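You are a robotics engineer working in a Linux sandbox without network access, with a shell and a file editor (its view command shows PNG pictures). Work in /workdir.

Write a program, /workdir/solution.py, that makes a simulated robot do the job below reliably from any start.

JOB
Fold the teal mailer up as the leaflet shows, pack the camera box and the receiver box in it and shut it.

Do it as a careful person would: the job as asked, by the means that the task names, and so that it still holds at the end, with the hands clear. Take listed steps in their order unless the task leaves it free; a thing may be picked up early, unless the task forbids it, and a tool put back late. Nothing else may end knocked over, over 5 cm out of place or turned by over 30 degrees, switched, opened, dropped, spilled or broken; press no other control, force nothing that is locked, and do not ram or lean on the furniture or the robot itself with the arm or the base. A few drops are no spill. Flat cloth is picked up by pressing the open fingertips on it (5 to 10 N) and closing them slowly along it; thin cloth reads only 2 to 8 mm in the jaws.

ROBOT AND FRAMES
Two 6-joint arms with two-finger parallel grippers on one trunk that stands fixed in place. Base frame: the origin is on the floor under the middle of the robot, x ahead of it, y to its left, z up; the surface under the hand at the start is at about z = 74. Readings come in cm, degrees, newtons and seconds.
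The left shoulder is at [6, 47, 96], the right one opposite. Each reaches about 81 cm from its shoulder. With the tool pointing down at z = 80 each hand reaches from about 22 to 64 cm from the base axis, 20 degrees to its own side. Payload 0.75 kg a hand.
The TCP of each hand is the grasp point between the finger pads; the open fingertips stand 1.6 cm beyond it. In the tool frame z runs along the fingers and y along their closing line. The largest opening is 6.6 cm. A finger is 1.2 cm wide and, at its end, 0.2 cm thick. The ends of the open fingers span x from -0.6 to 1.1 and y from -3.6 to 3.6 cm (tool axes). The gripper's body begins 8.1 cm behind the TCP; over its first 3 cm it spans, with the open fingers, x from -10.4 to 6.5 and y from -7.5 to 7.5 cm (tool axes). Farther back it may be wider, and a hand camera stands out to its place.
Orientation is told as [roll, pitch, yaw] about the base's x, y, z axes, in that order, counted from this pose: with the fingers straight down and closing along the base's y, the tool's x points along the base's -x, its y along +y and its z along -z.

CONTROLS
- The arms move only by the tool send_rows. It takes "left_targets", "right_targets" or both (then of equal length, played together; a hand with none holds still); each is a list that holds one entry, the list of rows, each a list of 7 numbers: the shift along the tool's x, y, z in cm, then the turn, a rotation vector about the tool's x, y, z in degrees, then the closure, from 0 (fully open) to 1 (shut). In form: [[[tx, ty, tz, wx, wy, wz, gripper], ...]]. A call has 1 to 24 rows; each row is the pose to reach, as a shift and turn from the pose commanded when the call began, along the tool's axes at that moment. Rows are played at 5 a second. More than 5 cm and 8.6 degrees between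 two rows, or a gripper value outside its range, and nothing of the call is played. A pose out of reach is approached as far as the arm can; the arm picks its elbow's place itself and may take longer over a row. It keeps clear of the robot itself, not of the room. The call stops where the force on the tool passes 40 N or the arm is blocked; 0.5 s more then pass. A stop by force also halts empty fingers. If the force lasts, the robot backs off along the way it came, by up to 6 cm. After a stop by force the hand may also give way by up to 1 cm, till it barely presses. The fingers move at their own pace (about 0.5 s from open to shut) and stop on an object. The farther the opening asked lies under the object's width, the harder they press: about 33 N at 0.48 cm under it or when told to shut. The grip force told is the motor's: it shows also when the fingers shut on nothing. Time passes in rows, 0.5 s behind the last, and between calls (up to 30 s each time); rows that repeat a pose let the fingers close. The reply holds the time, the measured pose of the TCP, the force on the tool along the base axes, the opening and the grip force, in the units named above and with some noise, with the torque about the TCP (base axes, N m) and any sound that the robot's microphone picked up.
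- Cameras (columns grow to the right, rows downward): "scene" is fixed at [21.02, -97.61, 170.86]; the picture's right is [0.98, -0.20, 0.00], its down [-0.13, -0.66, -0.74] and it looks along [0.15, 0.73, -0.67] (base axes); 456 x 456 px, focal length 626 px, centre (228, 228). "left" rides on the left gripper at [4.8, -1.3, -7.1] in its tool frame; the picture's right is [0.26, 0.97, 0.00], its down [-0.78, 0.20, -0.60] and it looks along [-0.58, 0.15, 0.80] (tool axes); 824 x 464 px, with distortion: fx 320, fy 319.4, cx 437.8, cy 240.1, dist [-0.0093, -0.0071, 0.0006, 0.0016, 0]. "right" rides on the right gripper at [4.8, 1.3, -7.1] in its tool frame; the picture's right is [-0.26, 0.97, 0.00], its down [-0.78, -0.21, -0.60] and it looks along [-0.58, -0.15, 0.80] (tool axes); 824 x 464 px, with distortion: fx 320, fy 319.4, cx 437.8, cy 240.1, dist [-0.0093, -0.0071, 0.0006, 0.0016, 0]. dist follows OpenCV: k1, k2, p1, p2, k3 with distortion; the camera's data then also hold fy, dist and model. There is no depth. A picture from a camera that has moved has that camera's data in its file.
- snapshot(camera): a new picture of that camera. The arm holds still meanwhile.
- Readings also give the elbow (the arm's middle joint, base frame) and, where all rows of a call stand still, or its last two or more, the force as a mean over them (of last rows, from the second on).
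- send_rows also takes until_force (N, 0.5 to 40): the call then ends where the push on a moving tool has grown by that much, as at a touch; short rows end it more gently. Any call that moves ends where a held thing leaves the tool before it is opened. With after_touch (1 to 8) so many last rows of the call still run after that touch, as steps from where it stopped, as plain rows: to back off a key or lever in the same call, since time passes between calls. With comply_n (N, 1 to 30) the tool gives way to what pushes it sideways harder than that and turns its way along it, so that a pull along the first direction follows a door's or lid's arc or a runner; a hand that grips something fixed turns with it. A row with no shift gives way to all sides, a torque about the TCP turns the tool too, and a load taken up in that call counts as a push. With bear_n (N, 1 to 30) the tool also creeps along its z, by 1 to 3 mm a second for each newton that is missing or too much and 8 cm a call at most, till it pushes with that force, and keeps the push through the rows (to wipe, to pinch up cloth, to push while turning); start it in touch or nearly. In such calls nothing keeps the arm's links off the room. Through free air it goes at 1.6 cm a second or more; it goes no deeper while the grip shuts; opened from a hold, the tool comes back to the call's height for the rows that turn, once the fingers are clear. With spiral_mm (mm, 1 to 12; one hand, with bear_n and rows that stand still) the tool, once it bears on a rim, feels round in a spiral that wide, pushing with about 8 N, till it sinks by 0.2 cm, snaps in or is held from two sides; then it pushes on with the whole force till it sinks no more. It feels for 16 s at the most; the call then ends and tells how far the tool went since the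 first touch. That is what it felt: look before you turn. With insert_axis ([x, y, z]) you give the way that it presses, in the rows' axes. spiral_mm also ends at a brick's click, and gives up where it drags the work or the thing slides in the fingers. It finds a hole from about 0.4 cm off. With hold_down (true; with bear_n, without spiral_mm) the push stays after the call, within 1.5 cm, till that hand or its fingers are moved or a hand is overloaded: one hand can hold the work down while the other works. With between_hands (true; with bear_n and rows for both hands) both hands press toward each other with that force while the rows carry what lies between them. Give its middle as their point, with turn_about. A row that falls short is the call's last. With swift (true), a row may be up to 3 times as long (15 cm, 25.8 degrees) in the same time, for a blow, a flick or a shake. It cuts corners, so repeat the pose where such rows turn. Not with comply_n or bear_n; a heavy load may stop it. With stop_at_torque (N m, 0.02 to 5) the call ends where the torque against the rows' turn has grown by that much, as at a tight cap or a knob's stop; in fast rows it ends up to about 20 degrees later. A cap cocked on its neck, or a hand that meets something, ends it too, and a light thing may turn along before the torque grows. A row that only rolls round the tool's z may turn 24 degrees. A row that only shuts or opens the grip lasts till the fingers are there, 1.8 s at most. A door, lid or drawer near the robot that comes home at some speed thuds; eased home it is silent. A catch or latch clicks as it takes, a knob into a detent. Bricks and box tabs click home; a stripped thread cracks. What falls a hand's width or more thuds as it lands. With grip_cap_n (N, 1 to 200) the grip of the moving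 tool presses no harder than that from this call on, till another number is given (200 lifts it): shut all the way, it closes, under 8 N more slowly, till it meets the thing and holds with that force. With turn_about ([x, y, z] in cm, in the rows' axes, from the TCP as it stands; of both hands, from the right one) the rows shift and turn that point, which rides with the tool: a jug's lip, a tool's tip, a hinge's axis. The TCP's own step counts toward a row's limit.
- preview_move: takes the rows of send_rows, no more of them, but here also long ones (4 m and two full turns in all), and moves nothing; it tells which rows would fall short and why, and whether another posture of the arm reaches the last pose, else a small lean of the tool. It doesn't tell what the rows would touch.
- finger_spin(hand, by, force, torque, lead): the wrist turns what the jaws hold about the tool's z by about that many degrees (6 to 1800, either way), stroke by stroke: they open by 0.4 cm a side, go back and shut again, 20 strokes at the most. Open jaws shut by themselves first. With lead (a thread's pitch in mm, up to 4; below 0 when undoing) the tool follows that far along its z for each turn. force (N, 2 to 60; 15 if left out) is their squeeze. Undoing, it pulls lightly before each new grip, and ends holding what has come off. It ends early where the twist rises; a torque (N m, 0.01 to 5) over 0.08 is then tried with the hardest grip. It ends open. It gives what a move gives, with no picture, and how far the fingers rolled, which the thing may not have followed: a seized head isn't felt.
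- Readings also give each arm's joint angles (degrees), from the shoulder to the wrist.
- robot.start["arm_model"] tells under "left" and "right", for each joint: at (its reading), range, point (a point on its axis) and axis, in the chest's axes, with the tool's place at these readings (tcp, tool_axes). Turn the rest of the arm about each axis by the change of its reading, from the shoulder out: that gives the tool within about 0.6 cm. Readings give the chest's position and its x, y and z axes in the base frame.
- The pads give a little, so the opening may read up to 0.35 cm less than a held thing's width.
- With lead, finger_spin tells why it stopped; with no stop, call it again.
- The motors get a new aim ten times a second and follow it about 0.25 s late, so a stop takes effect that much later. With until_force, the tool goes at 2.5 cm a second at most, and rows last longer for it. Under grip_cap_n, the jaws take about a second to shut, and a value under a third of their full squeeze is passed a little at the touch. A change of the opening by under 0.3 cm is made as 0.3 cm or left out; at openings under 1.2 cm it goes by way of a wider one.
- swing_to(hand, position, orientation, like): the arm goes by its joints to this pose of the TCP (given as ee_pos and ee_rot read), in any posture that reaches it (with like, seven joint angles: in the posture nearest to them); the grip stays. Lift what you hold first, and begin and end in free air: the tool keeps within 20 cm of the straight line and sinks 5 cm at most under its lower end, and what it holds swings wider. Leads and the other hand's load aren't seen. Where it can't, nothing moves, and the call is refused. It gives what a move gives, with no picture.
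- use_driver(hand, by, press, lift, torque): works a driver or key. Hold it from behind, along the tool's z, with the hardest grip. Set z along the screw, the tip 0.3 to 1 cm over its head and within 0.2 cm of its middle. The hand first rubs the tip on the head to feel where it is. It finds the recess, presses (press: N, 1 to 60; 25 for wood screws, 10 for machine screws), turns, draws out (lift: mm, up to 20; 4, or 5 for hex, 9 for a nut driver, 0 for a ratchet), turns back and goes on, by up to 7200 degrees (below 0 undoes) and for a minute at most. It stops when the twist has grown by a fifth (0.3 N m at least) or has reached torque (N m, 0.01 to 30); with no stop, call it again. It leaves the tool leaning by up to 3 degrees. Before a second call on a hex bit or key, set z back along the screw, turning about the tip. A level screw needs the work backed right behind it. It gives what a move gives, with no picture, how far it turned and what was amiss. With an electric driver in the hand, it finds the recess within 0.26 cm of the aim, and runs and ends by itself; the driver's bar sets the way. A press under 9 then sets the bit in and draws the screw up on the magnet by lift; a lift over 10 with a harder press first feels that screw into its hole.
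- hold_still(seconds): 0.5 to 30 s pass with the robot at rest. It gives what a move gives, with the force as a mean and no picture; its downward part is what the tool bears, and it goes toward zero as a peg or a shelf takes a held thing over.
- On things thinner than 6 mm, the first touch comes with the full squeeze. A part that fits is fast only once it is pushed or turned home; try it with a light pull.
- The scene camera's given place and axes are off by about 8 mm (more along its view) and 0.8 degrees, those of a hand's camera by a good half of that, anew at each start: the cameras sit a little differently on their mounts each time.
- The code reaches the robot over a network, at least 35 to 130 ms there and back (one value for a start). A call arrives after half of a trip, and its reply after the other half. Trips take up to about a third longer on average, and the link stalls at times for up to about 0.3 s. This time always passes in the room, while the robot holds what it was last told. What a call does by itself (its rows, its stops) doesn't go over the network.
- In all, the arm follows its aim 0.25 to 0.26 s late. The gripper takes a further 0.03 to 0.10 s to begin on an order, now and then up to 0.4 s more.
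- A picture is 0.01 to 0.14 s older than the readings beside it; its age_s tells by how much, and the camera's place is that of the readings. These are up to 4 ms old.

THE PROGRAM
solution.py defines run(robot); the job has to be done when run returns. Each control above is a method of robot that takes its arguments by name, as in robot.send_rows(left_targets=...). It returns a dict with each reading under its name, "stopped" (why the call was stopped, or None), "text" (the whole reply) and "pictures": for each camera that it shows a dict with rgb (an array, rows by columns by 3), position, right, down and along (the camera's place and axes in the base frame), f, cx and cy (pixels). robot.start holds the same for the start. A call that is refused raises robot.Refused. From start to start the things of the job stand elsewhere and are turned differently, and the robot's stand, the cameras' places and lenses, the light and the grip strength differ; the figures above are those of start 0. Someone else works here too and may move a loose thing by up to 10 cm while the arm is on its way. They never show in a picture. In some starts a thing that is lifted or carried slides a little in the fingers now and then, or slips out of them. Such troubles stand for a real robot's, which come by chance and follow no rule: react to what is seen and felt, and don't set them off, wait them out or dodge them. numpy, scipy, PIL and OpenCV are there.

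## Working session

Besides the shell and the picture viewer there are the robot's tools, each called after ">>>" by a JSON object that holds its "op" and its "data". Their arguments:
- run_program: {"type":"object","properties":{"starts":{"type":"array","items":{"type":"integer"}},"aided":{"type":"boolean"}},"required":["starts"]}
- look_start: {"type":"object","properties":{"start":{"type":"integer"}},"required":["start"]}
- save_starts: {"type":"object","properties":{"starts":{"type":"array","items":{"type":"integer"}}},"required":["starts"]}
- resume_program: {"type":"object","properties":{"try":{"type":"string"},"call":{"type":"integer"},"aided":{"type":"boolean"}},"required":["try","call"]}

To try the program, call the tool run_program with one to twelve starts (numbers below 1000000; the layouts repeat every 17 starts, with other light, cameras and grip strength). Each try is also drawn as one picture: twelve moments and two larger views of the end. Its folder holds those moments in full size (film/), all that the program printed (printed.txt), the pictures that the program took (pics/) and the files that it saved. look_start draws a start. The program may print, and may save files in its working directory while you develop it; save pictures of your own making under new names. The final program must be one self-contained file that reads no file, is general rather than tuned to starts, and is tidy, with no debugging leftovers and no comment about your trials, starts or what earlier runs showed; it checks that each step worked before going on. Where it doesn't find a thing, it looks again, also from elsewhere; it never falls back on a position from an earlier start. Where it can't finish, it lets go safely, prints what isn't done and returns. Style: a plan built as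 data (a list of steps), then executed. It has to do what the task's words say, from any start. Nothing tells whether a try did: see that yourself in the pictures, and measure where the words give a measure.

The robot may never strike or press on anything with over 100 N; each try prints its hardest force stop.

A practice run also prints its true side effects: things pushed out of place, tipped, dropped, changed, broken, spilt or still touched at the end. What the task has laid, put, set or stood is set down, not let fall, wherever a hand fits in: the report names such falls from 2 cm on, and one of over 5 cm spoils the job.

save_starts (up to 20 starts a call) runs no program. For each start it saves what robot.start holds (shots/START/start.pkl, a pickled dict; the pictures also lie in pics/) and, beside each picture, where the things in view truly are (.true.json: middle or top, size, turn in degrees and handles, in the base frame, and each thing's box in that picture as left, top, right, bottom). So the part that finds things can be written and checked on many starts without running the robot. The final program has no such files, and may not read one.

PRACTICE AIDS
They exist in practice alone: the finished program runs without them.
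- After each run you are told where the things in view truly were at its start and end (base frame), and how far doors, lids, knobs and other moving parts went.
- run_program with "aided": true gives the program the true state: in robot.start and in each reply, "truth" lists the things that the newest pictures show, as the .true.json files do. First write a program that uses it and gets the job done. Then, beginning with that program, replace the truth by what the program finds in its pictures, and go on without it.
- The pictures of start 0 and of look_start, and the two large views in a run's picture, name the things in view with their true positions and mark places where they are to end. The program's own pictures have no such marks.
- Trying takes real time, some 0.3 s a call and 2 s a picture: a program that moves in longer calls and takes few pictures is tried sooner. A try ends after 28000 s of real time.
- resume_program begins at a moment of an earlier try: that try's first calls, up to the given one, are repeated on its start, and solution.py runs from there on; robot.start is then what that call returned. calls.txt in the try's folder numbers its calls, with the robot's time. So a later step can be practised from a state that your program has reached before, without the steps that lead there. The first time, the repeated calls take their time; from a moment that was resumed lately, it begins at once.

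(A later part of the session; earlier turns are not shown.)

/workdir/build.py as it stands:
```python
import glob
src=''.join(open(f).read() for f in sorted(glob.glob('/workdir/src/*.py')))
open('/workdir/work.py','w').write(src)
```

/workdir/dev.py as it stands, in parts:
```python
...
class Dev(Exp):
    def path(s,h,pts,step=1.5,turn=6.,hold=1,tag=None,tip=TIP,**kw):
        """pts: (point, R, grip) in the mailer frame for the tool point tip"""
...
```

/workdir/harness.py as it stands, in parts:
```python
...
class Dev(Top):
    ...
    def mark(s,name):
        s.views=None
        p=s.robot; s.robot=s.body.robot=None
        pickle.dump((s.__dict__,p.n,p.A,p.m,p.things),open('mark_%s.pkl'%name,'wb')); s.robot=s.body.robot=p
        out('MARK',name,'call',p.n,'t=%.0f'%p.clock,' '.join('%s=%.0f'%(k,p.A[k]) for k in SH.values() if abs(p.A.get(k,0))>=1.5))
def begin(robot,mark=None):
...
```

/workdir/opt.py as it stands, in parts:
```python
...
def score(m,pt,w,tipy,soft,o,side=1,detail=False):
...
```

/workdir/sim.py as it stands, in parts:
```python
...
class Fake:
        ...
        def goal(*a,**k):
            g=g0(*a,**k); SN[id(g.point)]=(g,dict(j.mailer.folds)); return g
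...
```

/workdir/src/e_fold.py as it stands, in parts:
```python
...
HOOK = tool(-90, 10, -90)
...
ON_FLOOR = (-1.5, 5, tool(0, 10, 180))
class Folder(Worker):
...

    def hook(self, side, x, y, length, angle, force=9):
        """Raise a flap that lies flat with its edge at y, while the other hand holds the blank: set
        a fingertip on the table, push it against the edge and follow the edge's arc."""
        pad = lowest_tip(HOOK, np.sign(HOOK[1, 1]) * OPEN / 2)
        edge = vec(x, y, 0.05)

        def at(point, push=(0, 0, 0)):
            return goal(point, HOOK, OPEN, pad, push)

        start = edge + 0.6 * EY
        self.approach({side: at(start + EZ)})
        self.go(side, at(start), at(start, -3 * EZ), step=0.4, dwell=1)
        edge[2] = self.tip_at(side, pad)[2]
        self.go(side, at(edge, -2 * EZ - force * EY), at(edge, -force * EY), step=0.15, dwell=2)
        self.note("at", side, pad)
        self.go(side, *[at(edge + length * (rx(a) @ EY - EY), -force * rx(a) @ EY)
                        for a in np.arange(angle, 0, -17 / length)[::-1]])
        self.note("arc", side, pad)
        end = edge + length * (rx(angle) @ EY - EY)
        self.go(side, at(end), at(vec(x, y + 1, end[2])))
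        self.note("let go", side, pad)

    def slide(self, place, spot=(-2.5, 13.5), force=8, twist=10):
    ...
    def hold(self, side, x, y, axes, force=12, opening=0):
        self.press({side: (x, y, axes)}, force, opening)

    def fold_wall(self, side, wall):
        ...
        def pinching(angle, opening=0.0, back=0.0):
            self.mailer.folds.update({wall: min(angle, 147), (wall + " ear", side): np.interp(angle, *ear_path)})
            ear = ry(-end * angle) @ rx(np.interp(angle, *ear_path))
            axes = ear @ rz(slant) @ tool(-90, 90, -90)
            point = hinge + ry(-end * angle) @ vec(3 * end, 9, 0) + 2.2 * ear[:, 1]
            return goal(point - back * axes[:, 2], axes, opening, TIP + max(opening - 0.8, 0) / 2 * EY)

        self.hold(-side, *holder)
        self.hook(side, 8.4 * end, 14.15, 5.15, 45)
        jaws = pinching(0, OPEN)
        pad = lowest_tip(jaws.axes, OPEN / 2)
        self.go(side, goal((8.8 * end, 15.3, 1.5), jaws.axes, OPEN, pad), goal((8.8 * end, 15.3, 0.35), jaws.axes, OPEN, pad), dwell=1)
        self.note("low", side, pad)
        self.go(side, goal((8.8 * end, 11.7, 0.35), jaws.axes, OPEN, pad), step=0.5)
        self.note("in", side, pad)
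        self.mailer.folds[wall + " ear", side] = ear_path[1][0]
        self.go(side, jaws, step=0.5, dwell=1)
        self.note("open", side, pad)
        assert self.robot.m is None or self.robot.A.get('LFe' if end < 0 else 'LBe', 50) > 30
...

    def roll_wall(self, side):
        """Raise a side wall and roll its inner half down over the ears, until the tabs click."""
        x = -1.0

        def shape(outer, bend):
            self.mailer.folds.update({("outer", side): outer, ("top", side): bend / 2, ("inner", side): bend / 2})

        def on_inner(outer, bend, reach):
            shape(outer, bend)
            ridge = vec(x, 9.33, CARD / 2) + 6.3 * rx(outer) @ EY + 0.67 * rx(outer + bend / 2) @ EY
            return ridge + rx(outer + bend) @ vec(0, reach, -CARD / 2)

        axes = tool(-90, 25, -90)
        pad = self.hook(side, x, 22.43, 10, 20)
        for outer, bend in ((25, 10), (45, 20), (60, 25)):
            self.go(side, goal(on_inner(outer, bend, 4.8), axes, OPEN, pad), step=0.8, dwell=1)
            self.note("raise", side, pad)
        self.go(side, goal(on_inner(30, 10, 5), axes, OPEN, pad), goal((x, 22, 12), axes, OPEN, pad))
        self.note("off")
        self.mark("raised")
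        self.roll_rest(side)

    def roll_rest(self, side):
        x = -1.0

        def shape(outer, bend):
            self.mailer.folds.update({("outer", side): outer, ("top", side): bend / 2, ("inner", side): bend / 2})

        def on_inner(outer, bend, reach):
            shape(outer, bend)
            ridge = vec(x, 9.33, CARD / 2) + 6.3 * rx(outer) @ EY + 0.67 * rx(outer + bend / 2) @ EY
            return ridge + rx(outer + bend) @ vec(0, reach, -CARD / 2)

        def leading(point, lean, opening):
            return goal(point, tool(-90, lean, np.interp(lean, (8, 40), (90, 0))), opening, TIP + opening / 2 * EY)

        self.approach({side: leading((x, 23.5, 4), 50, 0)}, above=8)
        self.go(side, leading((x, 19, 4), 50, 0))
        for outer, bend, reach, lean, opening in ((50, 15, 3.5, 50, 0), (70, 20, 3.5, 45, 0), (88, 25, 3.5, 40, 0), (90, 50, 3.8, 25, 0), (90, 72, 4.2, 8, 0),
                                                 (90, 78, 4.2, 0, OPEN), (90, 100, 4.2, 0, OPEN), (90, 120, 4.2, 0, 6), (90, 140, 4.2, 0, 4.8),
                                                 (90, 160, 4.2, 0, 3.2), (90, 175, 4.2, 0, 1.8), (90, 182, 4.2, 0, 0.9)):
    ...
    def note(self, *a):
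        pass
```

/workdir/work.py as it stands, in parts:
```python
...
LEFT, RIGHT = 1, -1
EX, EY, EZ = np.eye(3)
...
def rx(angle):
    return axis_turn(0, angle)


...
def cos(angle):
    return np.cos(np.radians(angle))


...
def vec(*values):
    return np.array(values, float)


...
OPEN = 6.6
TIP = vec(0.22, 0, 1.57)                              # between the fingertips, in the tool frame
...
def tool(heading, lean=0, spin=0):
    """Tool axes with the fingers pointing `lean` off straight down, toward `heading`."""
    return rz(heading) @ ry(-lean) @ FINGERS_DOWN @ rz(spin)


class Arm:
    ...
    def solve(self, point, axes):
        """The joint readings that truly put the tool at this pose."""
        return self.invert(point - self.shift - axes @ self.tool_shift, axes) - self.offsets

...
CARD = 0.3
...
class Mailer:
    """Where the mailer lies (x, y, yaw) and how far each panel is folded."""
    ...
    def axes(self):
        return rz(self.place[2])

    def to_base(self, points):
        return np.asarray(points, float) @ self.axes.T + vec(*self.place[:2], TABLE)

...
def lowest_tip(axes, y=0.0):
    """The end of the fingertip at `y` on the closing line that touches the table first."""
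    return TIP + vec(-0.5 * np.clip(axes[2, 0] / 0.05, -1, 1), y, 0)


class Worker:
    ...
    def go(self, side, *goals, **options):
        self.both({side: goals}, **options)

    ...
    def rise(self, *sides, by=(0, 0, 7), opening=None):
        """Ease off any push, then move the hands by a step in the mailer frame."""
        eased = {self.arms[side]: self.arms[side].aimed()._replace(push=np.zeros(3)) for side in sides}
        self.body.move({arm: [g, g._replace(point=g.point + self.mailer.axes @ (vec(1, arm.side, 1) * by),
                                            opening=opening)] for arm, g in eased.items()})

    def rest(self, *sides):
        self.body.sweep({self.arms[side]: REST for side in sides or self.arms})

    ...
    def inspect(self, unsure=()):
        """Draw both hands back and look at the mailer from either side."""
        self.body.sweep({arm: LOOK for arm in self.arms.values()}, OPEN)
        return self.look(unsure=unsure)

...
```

```bash
cd /workdir && cat harness.py && cat sim.py && cat solution.py && cat o.sh
```

```text
import pickle,sys,os,time,warnings,traceback
warnings.simplefilter('ignore')
import work
from work import *
np.set_printoptions(precision=2,suppress=True,linewidth=200)
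Top=[c for c in vars(work).values() if isinstance(c,type) and issubclass(c,Worker)][-1]
def out(*a):
    with open('out.txt','a') as f: print(*a,file=f)
SH={'left outer wall':'Lo','left wall top':'Lt','left inner wall':'Li','right outer wall':'Ro','right wall top':'Rt','right inner wall':'Ri','left front ear':'LFe','right front ear':'RFe','left back ear':'LBe','right back ear':'RBe','front wall':'F','back wall':'B','lid':'Lid','tuck flap':'T','left lid wing':'Lw','right lid wing':'Rw'}
KEY={'F':'front','B':'back','Lid':'lid','T':'tuck'}
for p,s in (('L',1),('R',-1)): KEY.update({p+k:(n,s) for k,n in dict(o='outer',t='top',i='inner',Fe='front ear',Be='back ear',w='wing').items()})
SHORT={v:k for k,v in KEY.items()}
KNOWN={'stops so far','stopped','text','clock','chest position','chest axes','truth','pictures'}|{h+'_'+k for h in ('left','right') for k in ('ee_pos','ee_rot','force','mean force','torque','gripper_width','finger_force','joint angles','elbow')}
class Proxy:
    def __init__(s,r): s.r=r; s.start=r.start; s.Refused=r.Refused; s.n=0; s.A={}; s.m=None; s.things={}; s.fresh=set(); s.see(r.start); s.job=None
    def see(s,r):
        s.clock=r.get('clock',0); s.fresh=set()
        for t in r.get('truth',[]):
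            if t['name']=='teal mailer': s.m=t
            elif 'now' in t: s.A[SH[t['name'][12:]]]=t['now']; s.fresh.add(SH[t['name'][12:]])
            else: s.things[t['name']]=t
        if s.m:
            M=Mailer((*s.m['centre'][:2],s.m['yaw']+90)); T={SH[t['name'][12:]]:t for t in r.get('truth',[]) if 'now' in t}
            for w,e,C in (('B',1,('Lid','LBe','RBe')),('F',-1,('LFe','RFe'))):
                E=[]
                for c in C:
                    if w in s.fresh or c not in T or (E and 'Lid' in T and w=='B'): continue
                    p=M.from_base(T[c]['centre']); a=T[c]['now']
                    own=np.degrees(np.arctan2(5.5*sin(a),6.3+5.5*cos(a)) if c=='Lid' else np.arctan2(2.47*sin(a),3.06))
                    E.append(np.degrees(np.arctan2(p[2]-.15,e*p[0]-5.65))-own)
                if E and abs(np.mean(E)-s.A.get(w,0))>2.5 and s.m['tilt']<1: s.A[w]=round(float(np.mean(E)),1)
    def __getattr__(s,k):
        def f(**kw):
            r=getattr(s.r,k)(**kw); s.n+=1; s.see(r)
            if k!='preview_move':
              for kk,v in r.items():
                if kk not in KNOWN and 'allow a turn' not in kk and v: out('   NOTE',s.n,kk,':',str(v)[:100])
            if r.get('stopped'): out('   STOP',s.n,r['stopped'])
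            if k=='send_rows' and s.job:
                with open('log.pkl','ab') as f: pickle.dump(dict(n=s.n,clock=s.clock,A=dict(s.A),m=s.m,arms={a.name:(a.aim,a.slack,a.trim,a.push,np.delete(r[a.name+'_joint angles'],2),r[a.name+'_force'],a.name+'_targets' in kw) for a in s.job.arms.values()}),f)
            return r
        return f
class Dev(Top):
    last={}
    def note(s,tag,side=None,tip=None):
        p=s.robot; t=''
        if side:
            a=s.arms[side]; r=s.body.reply; M=vec(1,side,1); tip=TIP if tip is None else tip
            t='%s tip%s e%s F%s w%.2f/%.0f'%(a.name[0],np.round(s.tip_at(side,tip),1),np.round(M*(s.mailer.axes.T@(a.at()-a.aimed().point)),1),np.round(M*(s.mailer.axes.T@r[a.name+'_force'])).astype(int),r[a.name+'_gripper_width'],r[a.name+'_finger_force'])
        now={k:round(v) for k,v in p.A.items()}
        if p.m: now['M']=(*p.m['centre'],p.m['yaw']+90,p.m['tilt'])
        out(p.n,tag,t,' '.join('%s=%s'%(k,str(v).replace(' ','')) for k,v in now.items() if v!=s.last.get(k,0))); s.last=now
    def truth(s):
        """aided: take the mailer's state from the truth"""
        p=s.robot
        if p.m is None: return
        new=vec(*p.m['centre'][:2],p.m['yaw']+90)
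        if not hasattr(s,'dtruth'): s.dtruth=s.mailer.place-new
        if np.abs((new+s.dtruth-s.mailer.place)/[1,1,5]).max()>.12: s.mailer.place=new+s.dtruth
        for k,v in p.A.items(): s.mailer.folds[KEY[k]]=v
    def look(s,*sides,**k):
        before=Mailer(s.mailer.place,s.mailer.folds); t=time.process_time(); n=super().look(*sides,**k); p=s.robot
        pickle.dump(dict(mailer=before,k=k,A=dict(p.A),m=p.m,views=[(v.rgb.astype(np.uint8),v.lens,v.distortion,v.origin,v.axes) for v in s.views]),open('look_%d.pkl'%p.n,'wb'))
        tr='' if not p.m else np.round(s.mailer.place-vec(*p.m['centre'][:2],p.m['yaw']+90),1)
        out(p.n,'look',np.round(s.mailer.place,1),'d',tr,'n',n,' '.join('%s=%.0f/%.0f'%(SHORT[k],v,p.A.get(SHORT[k],-99)) for k,v in s.mailer.folds.items() if v),'%.1fs'%(time.process_time()-t))
        return n
    def mark(s,name):
        s.views=None
        p=s.robot; s.robot=s.body.robot=None
        pickle.dump((s.__dict__,p.n,p.A,p.m,p.things),open('mark_%s.pkl'%name,'wb')); s.robot=s.body.robot=p
        out('MARK',name,'call',p.n,'t=%.0f'%p.clock,' '.join('%s=%.0f'%(k,p.A[k]) for k in SH.values() if abs(p.A.get(k,0))>=1.5))
def begin(robot,mark=None):
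    p=Proxy(robot)
    if mark and (robot.start.get('clock',0)>1 or type(robot).__name__=='Fake'):
        run,name=mark.split(':'); j=Dev.__new__(Dev)
        j.__dict__,p.n,p.A,p.m,p.things=pickle.load(open('/workdir/runs/%s/mark_%s.pkl'%(run,name),'rb'))
        j.robot=j.body.robot=p; j.resumed=True; j.body.take(j.body.reply)
    else: j=Dev(p); j.resumed=False
    p.job=j
    if type(robot).__name__=='Fake': robot.attach(j)
    return j
def guarded(f):
    def run(robot):
        try: f(robot)
        except Exception as e:
            if type(robot).__name__=='Fake': raise
            out('EXC',repr(e)[:300],[(x.name,x.lineno) for x in traceback.extract_tb(e.__traceback__)][1:])
    return run
def readlog(f):
    L=[]
    with open(f,'rb') as h:
        while True:
            try: L.append(pickle.load(h))
            except EOFError: return L
"""offline check: python3 sim.py [x y a]  (runs solution.py with ideal arms; prints tight spots)"""
import sys,os,inspect
from harness import *
def seg(a,b): a,b=vec(*a),vec(*b); return list(np.linspace(a,b,2+int(np.linalg.norm(b-a)/.8)))
def handpts(w):
    P=[];N=[]
    def add(n,p): P.extend(p); N.extend([n]*len(p))
    for sy in (-1,1):
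        for x0,x1 in ((-.28,-2.2),(.72,2.6)):
            for y0,y1 in ((w/2,w/2),(w/2+.2,w/2+3)):
                l=seg((x0,sy*y0,1.57),(x1,sy*y1,-6)); add('tip',l[:5]); add('finger',l[5:])
    for x in (-2,2):
        for z in (-6.7,-8.5): add('rail',seg((x,-7.5,z),(x,7.5,z)))
    for y in (-2.3,2.3):
        for z in (-9.5,-14): add('mount',seg((-3,y,z),(-10.4,y,z)))
        add('cam',seg((6.5,y,-7.2),(6.5,y,-10.5))+seg((3,y,-7.2),(6.5,y,-7.2)))
    for a in range(0,360,45): add('wrist',seg((4*cos(a),4*sin(a),-9),(4*cos(a),4*sin(a),-23)))
    return np.array(P),np.array(N)
def paneldist(m,P):
    F=m.frames(); o={}
    for n,pa in PANELS.items():
        L=(P-F[n][1])@F[n][0]; V=np.array(pa.outline); E=np.roll(V,-1,0)-V; D=L[:,None,:2]-V
        t=np.clip((D*E).sum(2)/(E*E).sum(1),0,1); d=np.linalg.norm(D-t[...,None]*E,axis=2).min(1)
        c=((V[:,1]>L[:,1:2])!=((V+E)[:,1]>L[:,1:2]))&(D[...,0]<E[:,0]*D[...,1]/np.where(E[:,1]==0,1e-9,E[:,1]))
        o[n]=np.hypot(np.where(c.sum(1)%2,0,d),L[:,2]-.15)-.15
    return o
class Fake:
    fake=1
    class Refused(Exception): pass
    def __init__(s,place): s.start=pickle.load(open('/workdir/shots/6/start.pkl','rb')); s.place=place; s.calls=s.rows=0; s.W={}
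    def hold_still(s,**k): return {}
    snapshot=hold_still
    def attach(s,j):
        s.j=j; b=j.body; s.start.pop('truth',0); j.robot.m=None
        if j.mailer is None or len(sys.argv)>3: j.mailer=Mailer(s.place)
        def survey():
            j.rest()
            for side,a in j.arms.items():
                for q in SURVEY: b.sweep({a:q},OPEN)
                j.rest(side)
        j.survey=survey; b.anchor=lambda a:None; b.settle=lambda *a,**k:None; b.play=s.play
        j.truth=j.note=j.mark=j.photo=lambda *a,**k:None; j.fake=True
        def look(*sides,unsure=()):
            for n in unsure: j.mailer.folds[n]=float(np.median(unsure[n]))
            return 999
        j.look=look
        SN={}; g0=work.goal; both=j.both; s.shown=None; s.morph=None
        def goal(*a,**k):
            g=g0(*a,**k); SN[id(g.point)]=(g,dict(j.mailer.folds)); return g
        work.goal=goal; import solution; solution.goal=goal
        def both2(plans,**k):
            n=max(map(len,plans.values())); end=dict(j.mailer.folds)
            for i in range(n):
                G={sd:[gs[min(i,len(gs)-1)]] for sd,gs in plans.items()}; g=next(iter(G.values()))[0]
                s.morph=(s.shown or end,SN.get(id(g.point),(0,end))[1]); both(G,**k); s.calls-=i>0
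            s.morph=None; j.mailer.folds.update(end)
        j.both=both2
    def play(s,paths,**kw):
        j=s.j; W={}; s.calls+=1
        def warn(k,v,sg=1):
            if k not in W or sg*v<sg*W[k]: W[k]=v
            if os.environ.get('V') and os.environ['V'] in k: print(k,round(float(v),1),{SHORT[n]:round(x) for n,x in j.mailer.folds.items() if x},[(np.round(a.aim).astype(int).tolist(),j.tip_at(a.side).round(1).tolist()) for a in paths])
        for i in range(len(next(iter(paths.values())))):
            s.rows+=1
            if s.morph:
                u=(i+1)/len(next(iter(paths.values()))); j.mailer.folds.update({k:v+(s.morph[1][k]-v)*u for k,v in s.morph[0].items()})
            s.shown=dict(j.mailer.folds)
            for a,path in paths.items():
                q,a.opening,push=path[i]; h=a.name[0]; old=a.command
                if np.abs(q-a.aim).max()>20: warn(h+' jump',np.abs(q-a.aim).max(),-1)
                a.command=a.command_for(q,push); a.joints=q; a.rounding=0; a.width=a.opening; a.grip=8
                if np.linalg.norm(a.command[0]-old[0])>4.9 or np.linalg.norm(turn_vector(old[1].T@a.command[1]))>8.5: warn(h+' ROW',0)
                if abs(q[4])<13: warn(h+' q4',abs(q[4]))
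                m=np.minimum(q-JOINT_RANGE[:,0],JOINT_RANGE[:,1]-q)
                if m.min()<6: warn(h+' lim%d'%m.argmin(),m.min())
                p,R=a.true_pose(q); d=np.linalg.norm(p-20*R[:,2]-a.shoulder)
                if d>57.8: warn(h+' far',d,-1)
                P,N=handpts(a.opening); P=P@R.T+p; body=(N!='tip')&(N!='finger')
                if P[body,2].min()<75.5: warn(h+' table',P[body,2].min()-74)
                dp=np.maximum(P[:,0]-17.5,P[:,2]-83.3).min()
                if dp<1.5: warn(h+' plate',dp)
                if P[:,0].max()>58: warn(h+' leaflet',P[:,0].max(),-1)
                pts=a.chain(q)[0]; P=np.r_[P,[x+4*o for x in seg(pts[2],pts[3])[::3] for o in (EX,-EX,EY,-EY,-EZ)]]; N=np.r_[N,['forearm']*(len(P)-len(N))]
                for n,dd in paneldist(j.mailer,P).items():
                    dd=np.where(N=='tip',9,dd); k=dd.argmin()
                    if dd[k]<(.5 if N[k]=='finger' else 1.2): warn('%s %s-%s'%(h,N[k],SHORT.get(n,n)),dd[k])
            C=[]
            for a in j.arms.values():
                p,R=a.true_pose(a.aim); C.append(handpts(a.opening)[0][::2]@R.T+p)
            d=np.linalg.norm(C[0][:,None]-C[1],axis=2).min()
            if d<2.6: warn('hands',d)
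        if W:
            w=' '.join([f'{f.function}:{f.lineno}' for f in inspect.stack()[2:8] if ('work.py' in f.filename or 'solution' in f.filename) and f.function not in ('go','both','move','approach','sweep')][:3])
            D=s.W.setdefault(w,{})
            for k,v in W.items(): D[k]=round(float(v if k not in D else (max if k.split()[-1] in ('jump','far','leaflet') else min)(v,D[k])),1)
if __name__=='__main__':
    os.makedirs('/tmp/fk',exist_ok=True); os.chdir('/tmp/fk')
    for f in os.listdir('.'): os.remove(f)
    import solution
    F=Fake([float(x) for x in sys.argv[1:4]] or [33.6,1.6,-14]); solution.run(F); [print(k,str(v).replace("'",'')) for k,v in F.W.items()]; print('calls',F.calls,'rows',F.rows)
import sys; sys.path.insert(0,'/workdir')
from harness import *
@guarded
def run(robot):
    j=begin(robot,'066_start6:F')
    j.mailer.folds.update({'front':90,'back':82,('front ear',-1):-18})
    j.slide((37.5,0,0),twist=55); j.inspect(); j.mailer.folds.update({'front':88,'back':82})
    j.mark('FB')
    for side in (LEFT,RIGHT):
        j.hold(-side,*FAR_SIDE)
        j.square_ear(side,'front',143); j.rest(side); j.push_ear(side); j.square_ear(side,'back');  j.rest(side)
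        j.rise(-side,by=(0,0,10)); j.rest(-side)
    j.inspect(); j.mark('ears')
#!/bin/bash
d=$(ls -d /workdir/runs/* | tail -${2:-1} | head -1); echo $d; cat $d/out.txt | sed 's/\[ */[/g; s/  */ /g' | ${1:-cat}
```

```bash
cd /workdir && ls runs/068_start6 runs/068_start6/pics | head -50 && tail -30 runs/068_start6/out.txt | sed 's/\[ */[/g; s/  */ /g' && cat runs/056_start6/out.txt | sed 's/\[ */[/g; s/  */ /g'; cat opt.py | head -80
```

```text
runs/068_start6:
calls.txt
film
film.png
log.pkl
look_156.pkl
look_236.pkl
mark_FB.pkl
mark_ears.pkl
out.txt
pics
printed.txt
solution.py

runs/068_start6/pics:
180_right.json
180_right.png
191_left.json
191_left.png
192_right.json
192_right.png
280_left.json
280_left.png
281_right.json
281_right.png
151 slid l tip[-2.8 13.6 0.4] e[-0.3 0.1 0.1] F[8 -3 7] w0.00/21 Lo=0 F=89 LBe=-37 M=(38.1,0.1,74.2,0.0,0)
151 slid r tip[-2.9 13.6 0.3] e[-0.4 0.1 -0. ] F[8 -4 7] w0.00/22 
156 look [37.4 -0. -0.7] d [-0.6 -0.1 -0.7] n 456 F=88/89 B=81/80 LFe=-2/-3 LBe=-38/-37 RFe=-16/-18 RBe=-1/-1 0.2s
MARK FB call 156 t=0 LFe=-3 RFe=-18 LBe=-37 F=89 B=80
166 shut l tip[-6. 12.3 3.8] e[-0.1 0.1 0.1] F[1 0 5] w0.17/27 B=81 F=87 M=(38.0,0.1,74.2,0.0,0)
168 over l tip[-4.3 6. 4.1] e[-0.3 -0.5 0.3] F[-3 2 1] w0.21/28 Ro=1 LFe=143 F=90 LBe=-40 M=(37.4,0.2,74.3,1.0,1)
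171 square l tip[-2.6 8.7 3.8] e[-0.3 -0.2 0.2] F[-4 4 3] w0.17/28 Ro=0 Ri=1 LFe=92 M=(37.6,0.2,74.2,0.0,0)
172 off LFe=85
179 ear 40 l tip[3.8 12.8 1.9] e[0.1 0.4 -0.3] F[6 -1 -5] w0.00/20 Ri=0 LBe=31 M=(37.6,0.1,74.2,0.0,0)
180 ear 90 l tip[1.9 9.9 2.1] e[-0. 0.4 -0.3] F[5 -2 -6] w0.00/19 LBe=83
181 ear 145 l tip[2.9 6.1 2. ] e[-0.3 0.1 -0.2] F[-4 4 4] w0.00/19 B=74 LBe=144
183 off LBe=86 M=(37.6,0.1,74.1,0.0,0)
189 shut l tip[2.8 9.3 4.2] e[-0.2 0.1 0. ] F[-5 4 2] w0.17/28 LBe=85
190 square l tip[2.1 8.9 3.7] e[-0.1 -0. 0.1] F[1 0 3] w0.17/28 Ro=-1 Ri=1 B=84 LBe=91 M=(37.6,0.1,74.2,0.0,0)
191 off LBe=86
205 shut r tip[-6.9 12.2 3.7] e[-0.2 0.2 0. ] F[-2 3 8] w0.21/28 Ro=0 Ri=0 RFe=-16 Lt=0 B=83 F=89
207 over r tip[-3.9 6.5 4.1] e[0. 0.1 0.2] F[-5 9 3] w0.21/28 RFe=139 Lo=2 Lt=-1 B=82 Li=1 F=90 M=(37.6,0.1,74.4,0.0,2)
210 square r tip[-2.5 8.9 3.7] e[-0.3 0. 0.1] F[-5 6 5] w0.17/28 RFe=91 Lo=0 M=(37.7,0.1,74.1,1.0,0)
211 off RFe=82 M=(37.7,0.1,74.2,1.0,0)
216 ear 40 r tip[3.8 12.9 1.7] e[0.3 0.5 -0.2] F[6 -1 -5] w0.00/19 RBe=29 B=88
217 ear 90 r tip[1.8 9.9 1.7] e[0. 0.4 -0.3] F[4 -1 -6] w0.00/19 RBe=82 B=85
218 ear 145 r tip[2.9 6.2 1.8] e[-0.1 0.1 -0.2] F[-5 4 4] w0.00/19 RBe=141 RFe=87 B=75
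220 off RBe=84 RFe=82 M=(37.7,0.2,74.2,1.0,0)
226 shut r tip[2.5 9.1 3.8] e[-0.1 -0.1 -0.1] F[-4 4 4] w0.17/28 RBe=87 Lt=0 F=88
227 square r tip[2.2 8.8 3.6] e[-0.1 -0.1 -0. ] F[-2 4 2] w0.17/28 RBe=93 Lo=-1 B=81 M=(37.7,0.1,74.2,1.0,0)
228 off RBe=84
236 look [37.1 0.1 0.5] d [-0.6 -0.1 -0.5] n 455 F=79/88 B=80/81 LFe=88/85 LBe=87/86 RFe=87/82 RBe=89/84 0.2s
MARK ears call 236 t=0 LFe=85 RFe=82 LBe=86 RBe=84 F=88 B=81
234 down l tip[-1.3 23.1 0.1] e[-0.2 0.2 0.1] F[-6 4 13] w6.51/0 M=(38.5,0.1,74.1,-1.0,0)
235 at l tip[-1.1 22.2 0.3] e[-0.1 -0.3 0.1] F[-3 4 3] w6.61/0 Lo=1
236 arc l tip[-1.1 22.1 0.5] e[-0.2 -0.3 -0.1] F[0 1 -5] w6.61/1 Lo=2
237 arc l tip[-1.2 22. 1.8] e[-0.2 -0.3 -0. ] F[1 1 -5] w6.61/0 Lo=6 Lt=3 Li=3
238 arc l tip[-1.2 21.7 3.4] e[-0.2 -0.2 -0.2] F[2 2 -6] w6.61/0 Lo=10 Lt=6 Li=5
239 raise l tip[-1. 20.2 5.5] e[0.1 0.5 -0.3] F[3 1 -4] w6.61/0 Lo=17 Lt=12 Li=11
240 raise l tip[-1. 16.7 9.3] e[0. 0.4 -0.2] F[0 1 -6] w6.61/0 Lo=43 Lt=9 Li=8
241 raise l tip[-0.9 13.6 11. ] e[0.1 0.3 -0.1] F[-5 5 2] w6.61/0 Lo=62 Lt=8 Li=7
242 off Lo=27 Lt=1 Li=1
MARK raised call 242 t=438 Lo=27 LFe=87 RFe=89 LBe=88 RBe=92 F=70 B=60
247 roll 50 15 l tip[-1. 15.6 8.5] e[-0. 0.2 -0.1] F[2 -1 -5] w0.00/22 Lo=54 Lt=4 Li=3
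248 roll 70 20 l tip[-0.9 12. 10.1] e[0.1 0.3 -0.1] F[2 0 -5] w0.00/22 Lo=75
249 roll 88 25 l tip[-0.8 8.6 10.3] e[0.2 0.4 -0.1] F[-4 5 2] w0.00/22 Lo=92 LFe=96 Lt=6 Li=5 LBe=94
250 roll 90 50 l tip[-0.6 6.8 9.6] e[0.4 0.6 0. ] F[-3 6 4] w0.00/22 Lo=99 LFe=118 Lt=13 Li=11 F=69 LBe=107
253 roll 90 72 l tip[-1. 5.1 8.3] e[0. 0.1 -0.1] F[-5 7 1] w0.00/22 RFe=88 Lo=47 LFe=87 Lt=1 B=61 Li=1 F=68 LBe=88 M=(40.7,-13.3,74.1,13.0,0)
254 roll 90 78 l tip[-1.1 4.9 7.8] e[-0.1 0.1 -0.2] F[1 0 2] w6.54/0 RBe=91 B=62 M=(41.1,-14.9,74.2,14.0,0)
255 roll 90 100 l tip[-1. 4.8 6.3] e[-0. 0.1 0. ] F[1 0 2] w6.54/0 Lo=46 M=(41.3,-15.3,74.1,14.0,0)
256 roll 90 120 l tip[-1.1 5.2 4.9] e[-0.1 0.2 0.1] F[1 0 3] w5.95/0 Lo=44 Lt=0 Li=0 M=(41.4,-15.8,74.2,14.0,0)
257 roll 90 140 l tip[-1.2 6. 3.6] e[-0.2 0.1 0.1] F[1 -1 3] w4.76/0 
258 roll 90 160 l tip[-1.1 7.2 2.7] e[-0.1 0.1 -0. ] F[-1 0 3] w3.18/0 
259 roll 90 175 l tip[-1.1 8.3 2.2] e[-0.1 0.2 -0.1] F[1 -2 2] w1.78/0 
260 roll 90 182 l tip[-1.1 8.8 2.2] e[-0.1 0.2 -0. ] F[-2 2 2] w0.94/0 
261 squeeze l tip[-1.1 9.3 2. ] e[-0.1 0.2 -0.2] F[2 -2 1] w0.28/0 
262 off 
266 look [40.8 -15.9 14.2] d [-0.6 -0.1 0.2] n 256 F=68/68 B=61/62 Lid=0/-0 LFe=91/87 LBe=89/88 Lo=93/44 Lt=92/0 Li=91/0 RFe=88/88 RBe=92/91 0.4s
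"""offline: choose tool orientation along a path. best(place,[(point,folds,opening,tipy,soft panels)],side)"""
from sim import *
import itertools
_st=pickle.load(open('/workdir/shots/6/start.pkl','rb')); ARMS=Body(type('R',(),dict(start=_st))).arms
def score(m,pt,w,tipy,soft,o,side=1,detail=False):
    M=np.diag([1.,side,1]); R=m.axes@M@(o if np.ndim(o)==2 else tool(*o))@M; tip=M@(TIP+vec(0,tipy,0)); p=m.to_base(M@pt)-R@tip; a=ARMS[side]; c={}
    try: q=a.solve(p,R)
    except Trouble: return -9
    c['q4']=(abs(q[4])-10)/5; c['lim']=(np.minimum(q-JOINT_RANGE[:,0],JOINT_RANGE[:,1]-q).min()-3)/4; c['far']=58.8-np.linalg.norm(p-20*R[:,2]-a.shoulder)
    P,N=handpts(w); P=P@R.T+p; body=(N!='tip')&(N!='finger')
    c['table']=P[body,2].min()-75; c['plate']=np.maximum(P[:,0]-17.5,P[:,2]-83.3).min()-.5; c['leaf']=(58+.35*(P[:,2]-74)-P[:,0]).min()
    if min(c.values())<0: return min(c.values())-1
    for n,dd in paneldist(m,P).items():
        c[SHORT.get(n,n)]=min(dd[body].min()-.3,9 if n in soft else 2*dd[N=='finger'].min()-.3)
    return {k:round(float(v),1) for k,v in c.items() if v<2} if detail else min(c.values())
def best(place,steps,H=range(-150,1,15),L=range(10,71,10),S=range(-90,91,30),side=1,cap=2):
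    O=list(itertools.product(H,L,S)); Q=Rotation.from_matrix(np.array([tool(*o) for o in O])).as_quat()
    D=2*np.degrees(np.arccos(np.clip(np.abs(Q@Q.T),0,1))); ms=[Mailer(place,{**Mailer(place).folds,**{KEY[k]:v for k,v in s[1].items()}}) for s in steps]
    C=[np.array([cap-min(cap,score(m,vec(*s[0]),s[2],s[3],[KEY.get(k,k) for k in s[4]],o,side)) for o in O])**2 for m,s in zip(ms,steps)]
    acc=C[0]; back=[]
    for c in C[1:]:
        T=acc[:,None]+(D/40)**2; back.append(T.argmin(0)); acc=T.min(0)+c
    i=[acc.argmin()]
    for b in back[::-1]: i.append(b[i[-1]])
    for m,s,k in zip(ms,steps,i[::-1]): print(np.round(s[0],1),s[1],O[k],score(m,vec(*s[0]),s[2],s[3],[KEY.get(x,x) for x in s[4]],O[k],side,True))
def dp(place,steps,side=1,cap=2):
    """steps: list of lists of (label,folds,point,axes,opening,tipy,soft)"""
    M=np.diag([1.,side,1]); Qs=[];Cs=[]
    for cands in steps:
        q=[];c=[]
        for lab,f,p,ax,w,ty,soft in cands:
            m=Mailer(place); m.folds.update({KEY[k]:v for k,v in f.items()}); soft=[KEY.get(k,k) for k in soft]
            c.append((cap-min(cap,score(m,p,w,ty,soft,ax,side)))**2); R=m.axes@M@ax@M
            try: q.append(ARMS[side].solve(m.to_base(M@p)-R@M@(TIP+vec(0,ty,0)),R))
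            except Trouble: q.append(np.zeros(6))
        Qs.append(np.array(q)); Cs.append(np.array(c))
    acc=Cs[0]; back=[]
    for a,b,c in zip(Qs,Qs[1:],Cs[1:]):
        T=acc[:,None]+((a[:,None]-b)**2).sum(2)/60**2; back.append(T.argmin(0)); acc=T.min(0)+c
    i=[acc.argmin()]
    for b in back[::-1]: i.append(b[i[-1]])
    print('cost %.1f'%acc.min())
    return [(cands[k],Q[k]) for cands,Q,k in zip(steps,Qs,i[::-1])]
def show(place,res,side=1):
    for (lab,f,p,ax,w,ty,soft),q in res:
        m=Mailer(place); m.folds.update({KEY[k]:v for k,v in f.items()})
        print(' ',lab,q.round().astype(int),score(m,p,w,ty,[KEY.get(k,k) for k in soft],ax,side,True))
def static(place,pt,states,w=0,side=1,H=range(-120,31,15),L=range(0,31,10),S=range(-180,180,15),soft=('floor',),n=6):
    ms=[]
    for f in states:
        m=Mailer(place); m.folds.update({KEY[k]:v for k,v in f.items()}); ms.append(m)
    r=sorted(((min(score(m,vec(*pt),w,0,soft,o,side) for m in ms),o) for o in itertools.product(H,L,S)),reverse=True)
    print(pt,[(round(float(s),1),o) for s,o in r[:n]])
```

```bash
cd /workdir && cat > t16.py <<'E'
from opt import *
m=Mailer((37.2,0,0)); m.folds.update({'front':88,'back':82,**{(e,s):86 for e in('front ear','back ear') for s in (1,-1)}})
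a=ARMS[1]
for pt,w,ty in (((-1,22.4,0),6.6,-3.3),((-1,20,6),0,0),((-1,13,10),0,0),((-1,8,11),0,0),((-1,5,6.6),5,2.5),((-1,8.5,2),1,.5)):
  for o in ((-90,0,90),(-90,10,90),(-90,20,90),(-90,25,80),(-90,10,-90),(-100,25,70)):
    R=tool(*o); q=a.solve(m.to_base(pt)-R@(TIP+ty*EY),R)
    print(pt,o,q.round().astype(int),score(m,vec(*pt),w,ty,[('inner',1),'floor'],o,1,True))
print(tool(-90,10,90))
E
python3 t16.py
```

```text
(-1, 22.4, 0) (-90, 0, 90) [  43   32  106    0   41 -137] {}
(-1, 22.4, 0) (-90, 10, 90) [  39   29  112   14   33 -153] {}
(-1, 22.4, 0) (-90, 20, 90) [  34   27  118   37   28 -177] -2.3266135106807084
(-1, 22.4, 0) (-90, 25, 80) [ 31  27 119  49  29 179] -2.749190598605196
(-1, 22.4, 0) (-90, 10, -90) [ 30  27 120  18  29  14] {}
(-1, 22.4, 0) (-100, 25, 70) [  30   29  116   44   35 -177] -2.1926026526463147
(-1, 20, 6) (-90, 0, 90) [  42   24  107    0   49 -138] {}
(-1, 20, 6) (-90, 10, 90) [  38   21  113   12   41 -151] {}
(-1, 20, 6) (-90, 20, 90) [  33   19  118   30   35 -170] {'lim': 0.4}
(-1, 20, 6) (-90, 25, 80) [  31   19  120   41   34 -172] -1.0148659356580652
(-1, 20, 6) (-90, 10, -90) [ 37  21 112  12  41  29] {}
(-1, 20, 6) (-100, 25, 70) [  30   21  117   39   40 -170] {'lim': 0.5}
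(-1, 13, 10) (-90, 0, 90) [  49   27   92    0   61 -131] {}
(-1, 13, 10) (-90, 10, 90) [  45   23   99    9   51 -140] {}
(-1, 13, 10) (-90, 20, 90) [  42   20  106   22   42 -154] {}
(-1, 13, 10) (-90, 25, 80) [  40   19  109   31   39 -153] {}
(-1, 13, 10) (-90, 10, -90) [45 23 98  9 51 40] {}
(-1, 13, 10) (-100, 25, 70) [  38   21  106   32   45 -153] {}
(-1, 8, 11) (-90, 0, 90) [  52   33   79    0   68 -128] {}
(-1, 8, 11) (-90, 10, 90) [  50   28   88    8   56 -134] {}
(-1, 8, 11) (-90, 20, 90) [  47   25   97   19   46 -145] {}
(-1, 8, 11) (-90, 25, 80) [  45   23  100   27   41 -143] {}
(-1, 8, 11) (-90, 10, -90) [49 29 88  8 56 45] {'T': 0.1}
(-1, 8, 11) (-100, 25, 70) [  44   25   97   29   47 -144] {}
(-1, 5, 6.6) (-90, 0, 90) [  53   38   80    0   62 -127] {}
(-1, 5, 6.6) (-90, 10, 90) [  50   33   90    8   50 -135] {'Lw': 1.9}
(-1, 5, 6.6) (-90, 20, 90) [  47   31   98   22   39 -148] {'Lid': 2.0, 'Lw': 1.7}
(-1, 5, 6.6) (-90, 25, 80) [  46   30  102   32   34 -148] {'Lw': 2.0}
(-1, 5, 6.6) (-90, 10, -90) [53 40 76  7 57 50] {'Lid': -0.2, 'T': -0.4, 'Lw': 1.4}
(-1, 5, 6.6) (-100, 25, 70) [  45   31   98   33   40 -149] {'Lid': 1.9, 'Lw': 1.3}
(-1, 8.5, 2) (-90, 0, 90) [  52   40   85    0   54 -128] {'Lid': 1.4, 'LFe': -0.1, 'LBe': 1.1, 'Lw': 1.4}
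(-1, 8.5, 2) (-90, 10, 90) [  49   36   94   10   43 -138] {'Lid': 1.4, 'LFe': -0.4, 'LBe': 1.1, 'Lw': 1.3}
(-1, 8.5, 2) (-90, 20, 90) [  46   34  101   26   33 -155] {'LFe': 0.5, 'LBe': 1.2, 'Lw': 1.4}
(-1, 8.5, 2) (-90, 25, 80) [  44   34  104   38   29 -157] {'LFe': 0.7, 'LBe': 1.0, 'Lw': 1.1}
(-1, 8.5, 2) (-90, 10, -90) [49 38 91  9 44 43] {'Lid': -0.3, 'T': 0.3, 'LFe': -0.4, 'LBe': 1.1, 'Lw': -0.4}
(-1, 8.5, 2) (-100, 25, 70) [  43   35  101   38   36 -157] {'LFe': 0.6, 'LBe': 0.7, 'Lw': 0.4}
[[ 1.    0.    0.  ]
 [ 0.   -0.98 -0.17]
 [-0.    0.17 -0.98]]
```

```bash
cd /workdir && python3 - <<'E'
import re
s=open('src/e_fold.py').read()
i=s.index('    def roll_wall'); k=s.index('    def note(')
new='''    def roll_wall(self, side):
        """Raise a side wall and roll its inner half down over the ears, until the tabs click."""
        x = ON_FLOOR[0]

        def on_inner(outer, bend, reach):
            self.mailer.folds.update({("outer", side): outer, ("top", side): bend / 2, ("inner", side): bend / 2})
            ridge = vec(x, 9.33, CARD / 2) + 6.3 * rx(outer) @ EY + 0.67 * rx(outer + bend / 2) @ EY
            return ridge + rx(outer + bend) @ vec(0, reach, -CARD / 2)

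        def finger(which, point, lean, opening=OPEN):
            return goal(point, tool(-90, lean, 90), opening, TIP + which * opening / 2 * EY)

        def rolling(bend):
            point, lean = on_inner(90, bend, 4.2), min(20, 180 - bend)
            gap = np.interp(bend, (60, 100, 180), (2.5, 0.2, 0))
            return finger(1, point, lean, min(OPEN, (9.48 + gap - point[1]) / cos(lean)))

        self.hook(side, x, 22.43, 7, 25, 5, tool(-90, 10, 90))
        for outer, bend, lean in ((15, 25, 12), (40, 20, 15), (60, 20, 18), (80, 15, 20)):
            self.go(side, finger(-1, on_inner(outer, bend, 5.2), lean), step=0.8, dwell=1)
            self.note("raise", side)
        self.go(side, finger(-1, on_inner(55, 10, 5.2), 18), finger(-1, (x, 20, 12), 12), finger(1, (x, 22, 12), 10))
        on_inner(38, 0, 0)
        self.note("off")
        self.go(side, finger(1, (x, 22, 6), 10))
        for outer, bend, lean in ((45, 5, 12), (65, 10, 18), (88, 15, 20)):
            self.go(side, finger(1, on_inner(outer, bend, 4.2) + (0, 0.8, 0), lean), step=0.8, dwell=1)
            self.note("again", side)
        last = 20
        for stop in (50, 80, 100, 125, 150, 165, 175, 180):
            self.go(side, *[rolling(bend) for bend in np.arange(stop, last, -10)[::-1]], step=0.8, dwell=1)
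            self.note("roll %d" % stop, side)
            last = stop
            if stop == 150:
                self.rise(-side, by=(0, 0, 10))
                self.rest(-side)
        self.go(side, finger(0, (x, 9, 2.2), 0, 0.3), dwell=3)
        self.note("squeeze", side)
        self.go(side, finger(0, (x, 9, 2.2), 0, 2.5), finger(0, (x, 9, 9), 0, 2.5))
        self.note("off")

'''
s=s[:i]+new+s[k:]
s=s.replace('def hook(self, side, x, y, length, angle, force=9):','def hook(self, side, x, y, length, angle, force=9, axes=HOOK):')
s=s.replace('pad = lowest_tip(HOOK, np.sign(HOOK[1, 1]) * OPEN / 2)','pad = lowest_tip(axes, np.sign(axes[1, 1]) * OPEN / 2)').replace('return goal(point, HOOK, OPEN, pad, push)','return goal(point, axes, OPEN, pad, push)')
s=s.replace('''        end = edge + length * (rx(angle) @ EY - EY)
        self.go(side, at(end), at(vec(x, y + 1, end[2])))
        self.note("let go", side, pad)
''','')
s=s.replace('''        self.hook(side, 8.4 * end, 14.15, 5.15, 45)
''','''        self.hook(side, 8.4 * end, 14.15, 5.15, 45)
        self.rise(side, by=(0, 2.5, 0))
''')
open('src/e_fold.py','w').write(s)
E
python3 build.py && cat > solution.py <<'E'
import sys; sys.path.insert(0,'/workdir')
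from harness import *
@guarded
def run(robot):
    j=begin(robot,'068_start6:ears')
    j.mailer.folds.update({'front':88,'back':81})
    for side in (LEFT,RIGHT):
        j.hold(-side,*ON_FLOOR)
        j.roll_wall(side); j.rest(side)
        j.mark('wall%d'%side)
    j.inspect(); j.mark('walls')
E
python3 sim.py
```

```text
roll_wall:925 run:9 {hands: 2.0, l finger-Lt: 0.2, l finger-Li: -0.0, l finger-LFe: 0.2, l finger-Lo: 0.0, r finger-Rt: 0.2, r finger-Ri: -0.0, r finger-Ro: 0.0, r finger-RFe: 0.2}
rise:684 roll_wall:929 run:9 {hands: 2.3}
roll_wall:931 run:9 {l finger-LFe: -0.1, l finger-Lo: 0.0, l finger-Lt: 0.1, l finger-Li: 0.0, r finger-RFe: -0.1, r finger-Ro: 0.0, r finger-Rt: 0.1, r finger-Ri: 0.0}
calls 61 rows 515
```

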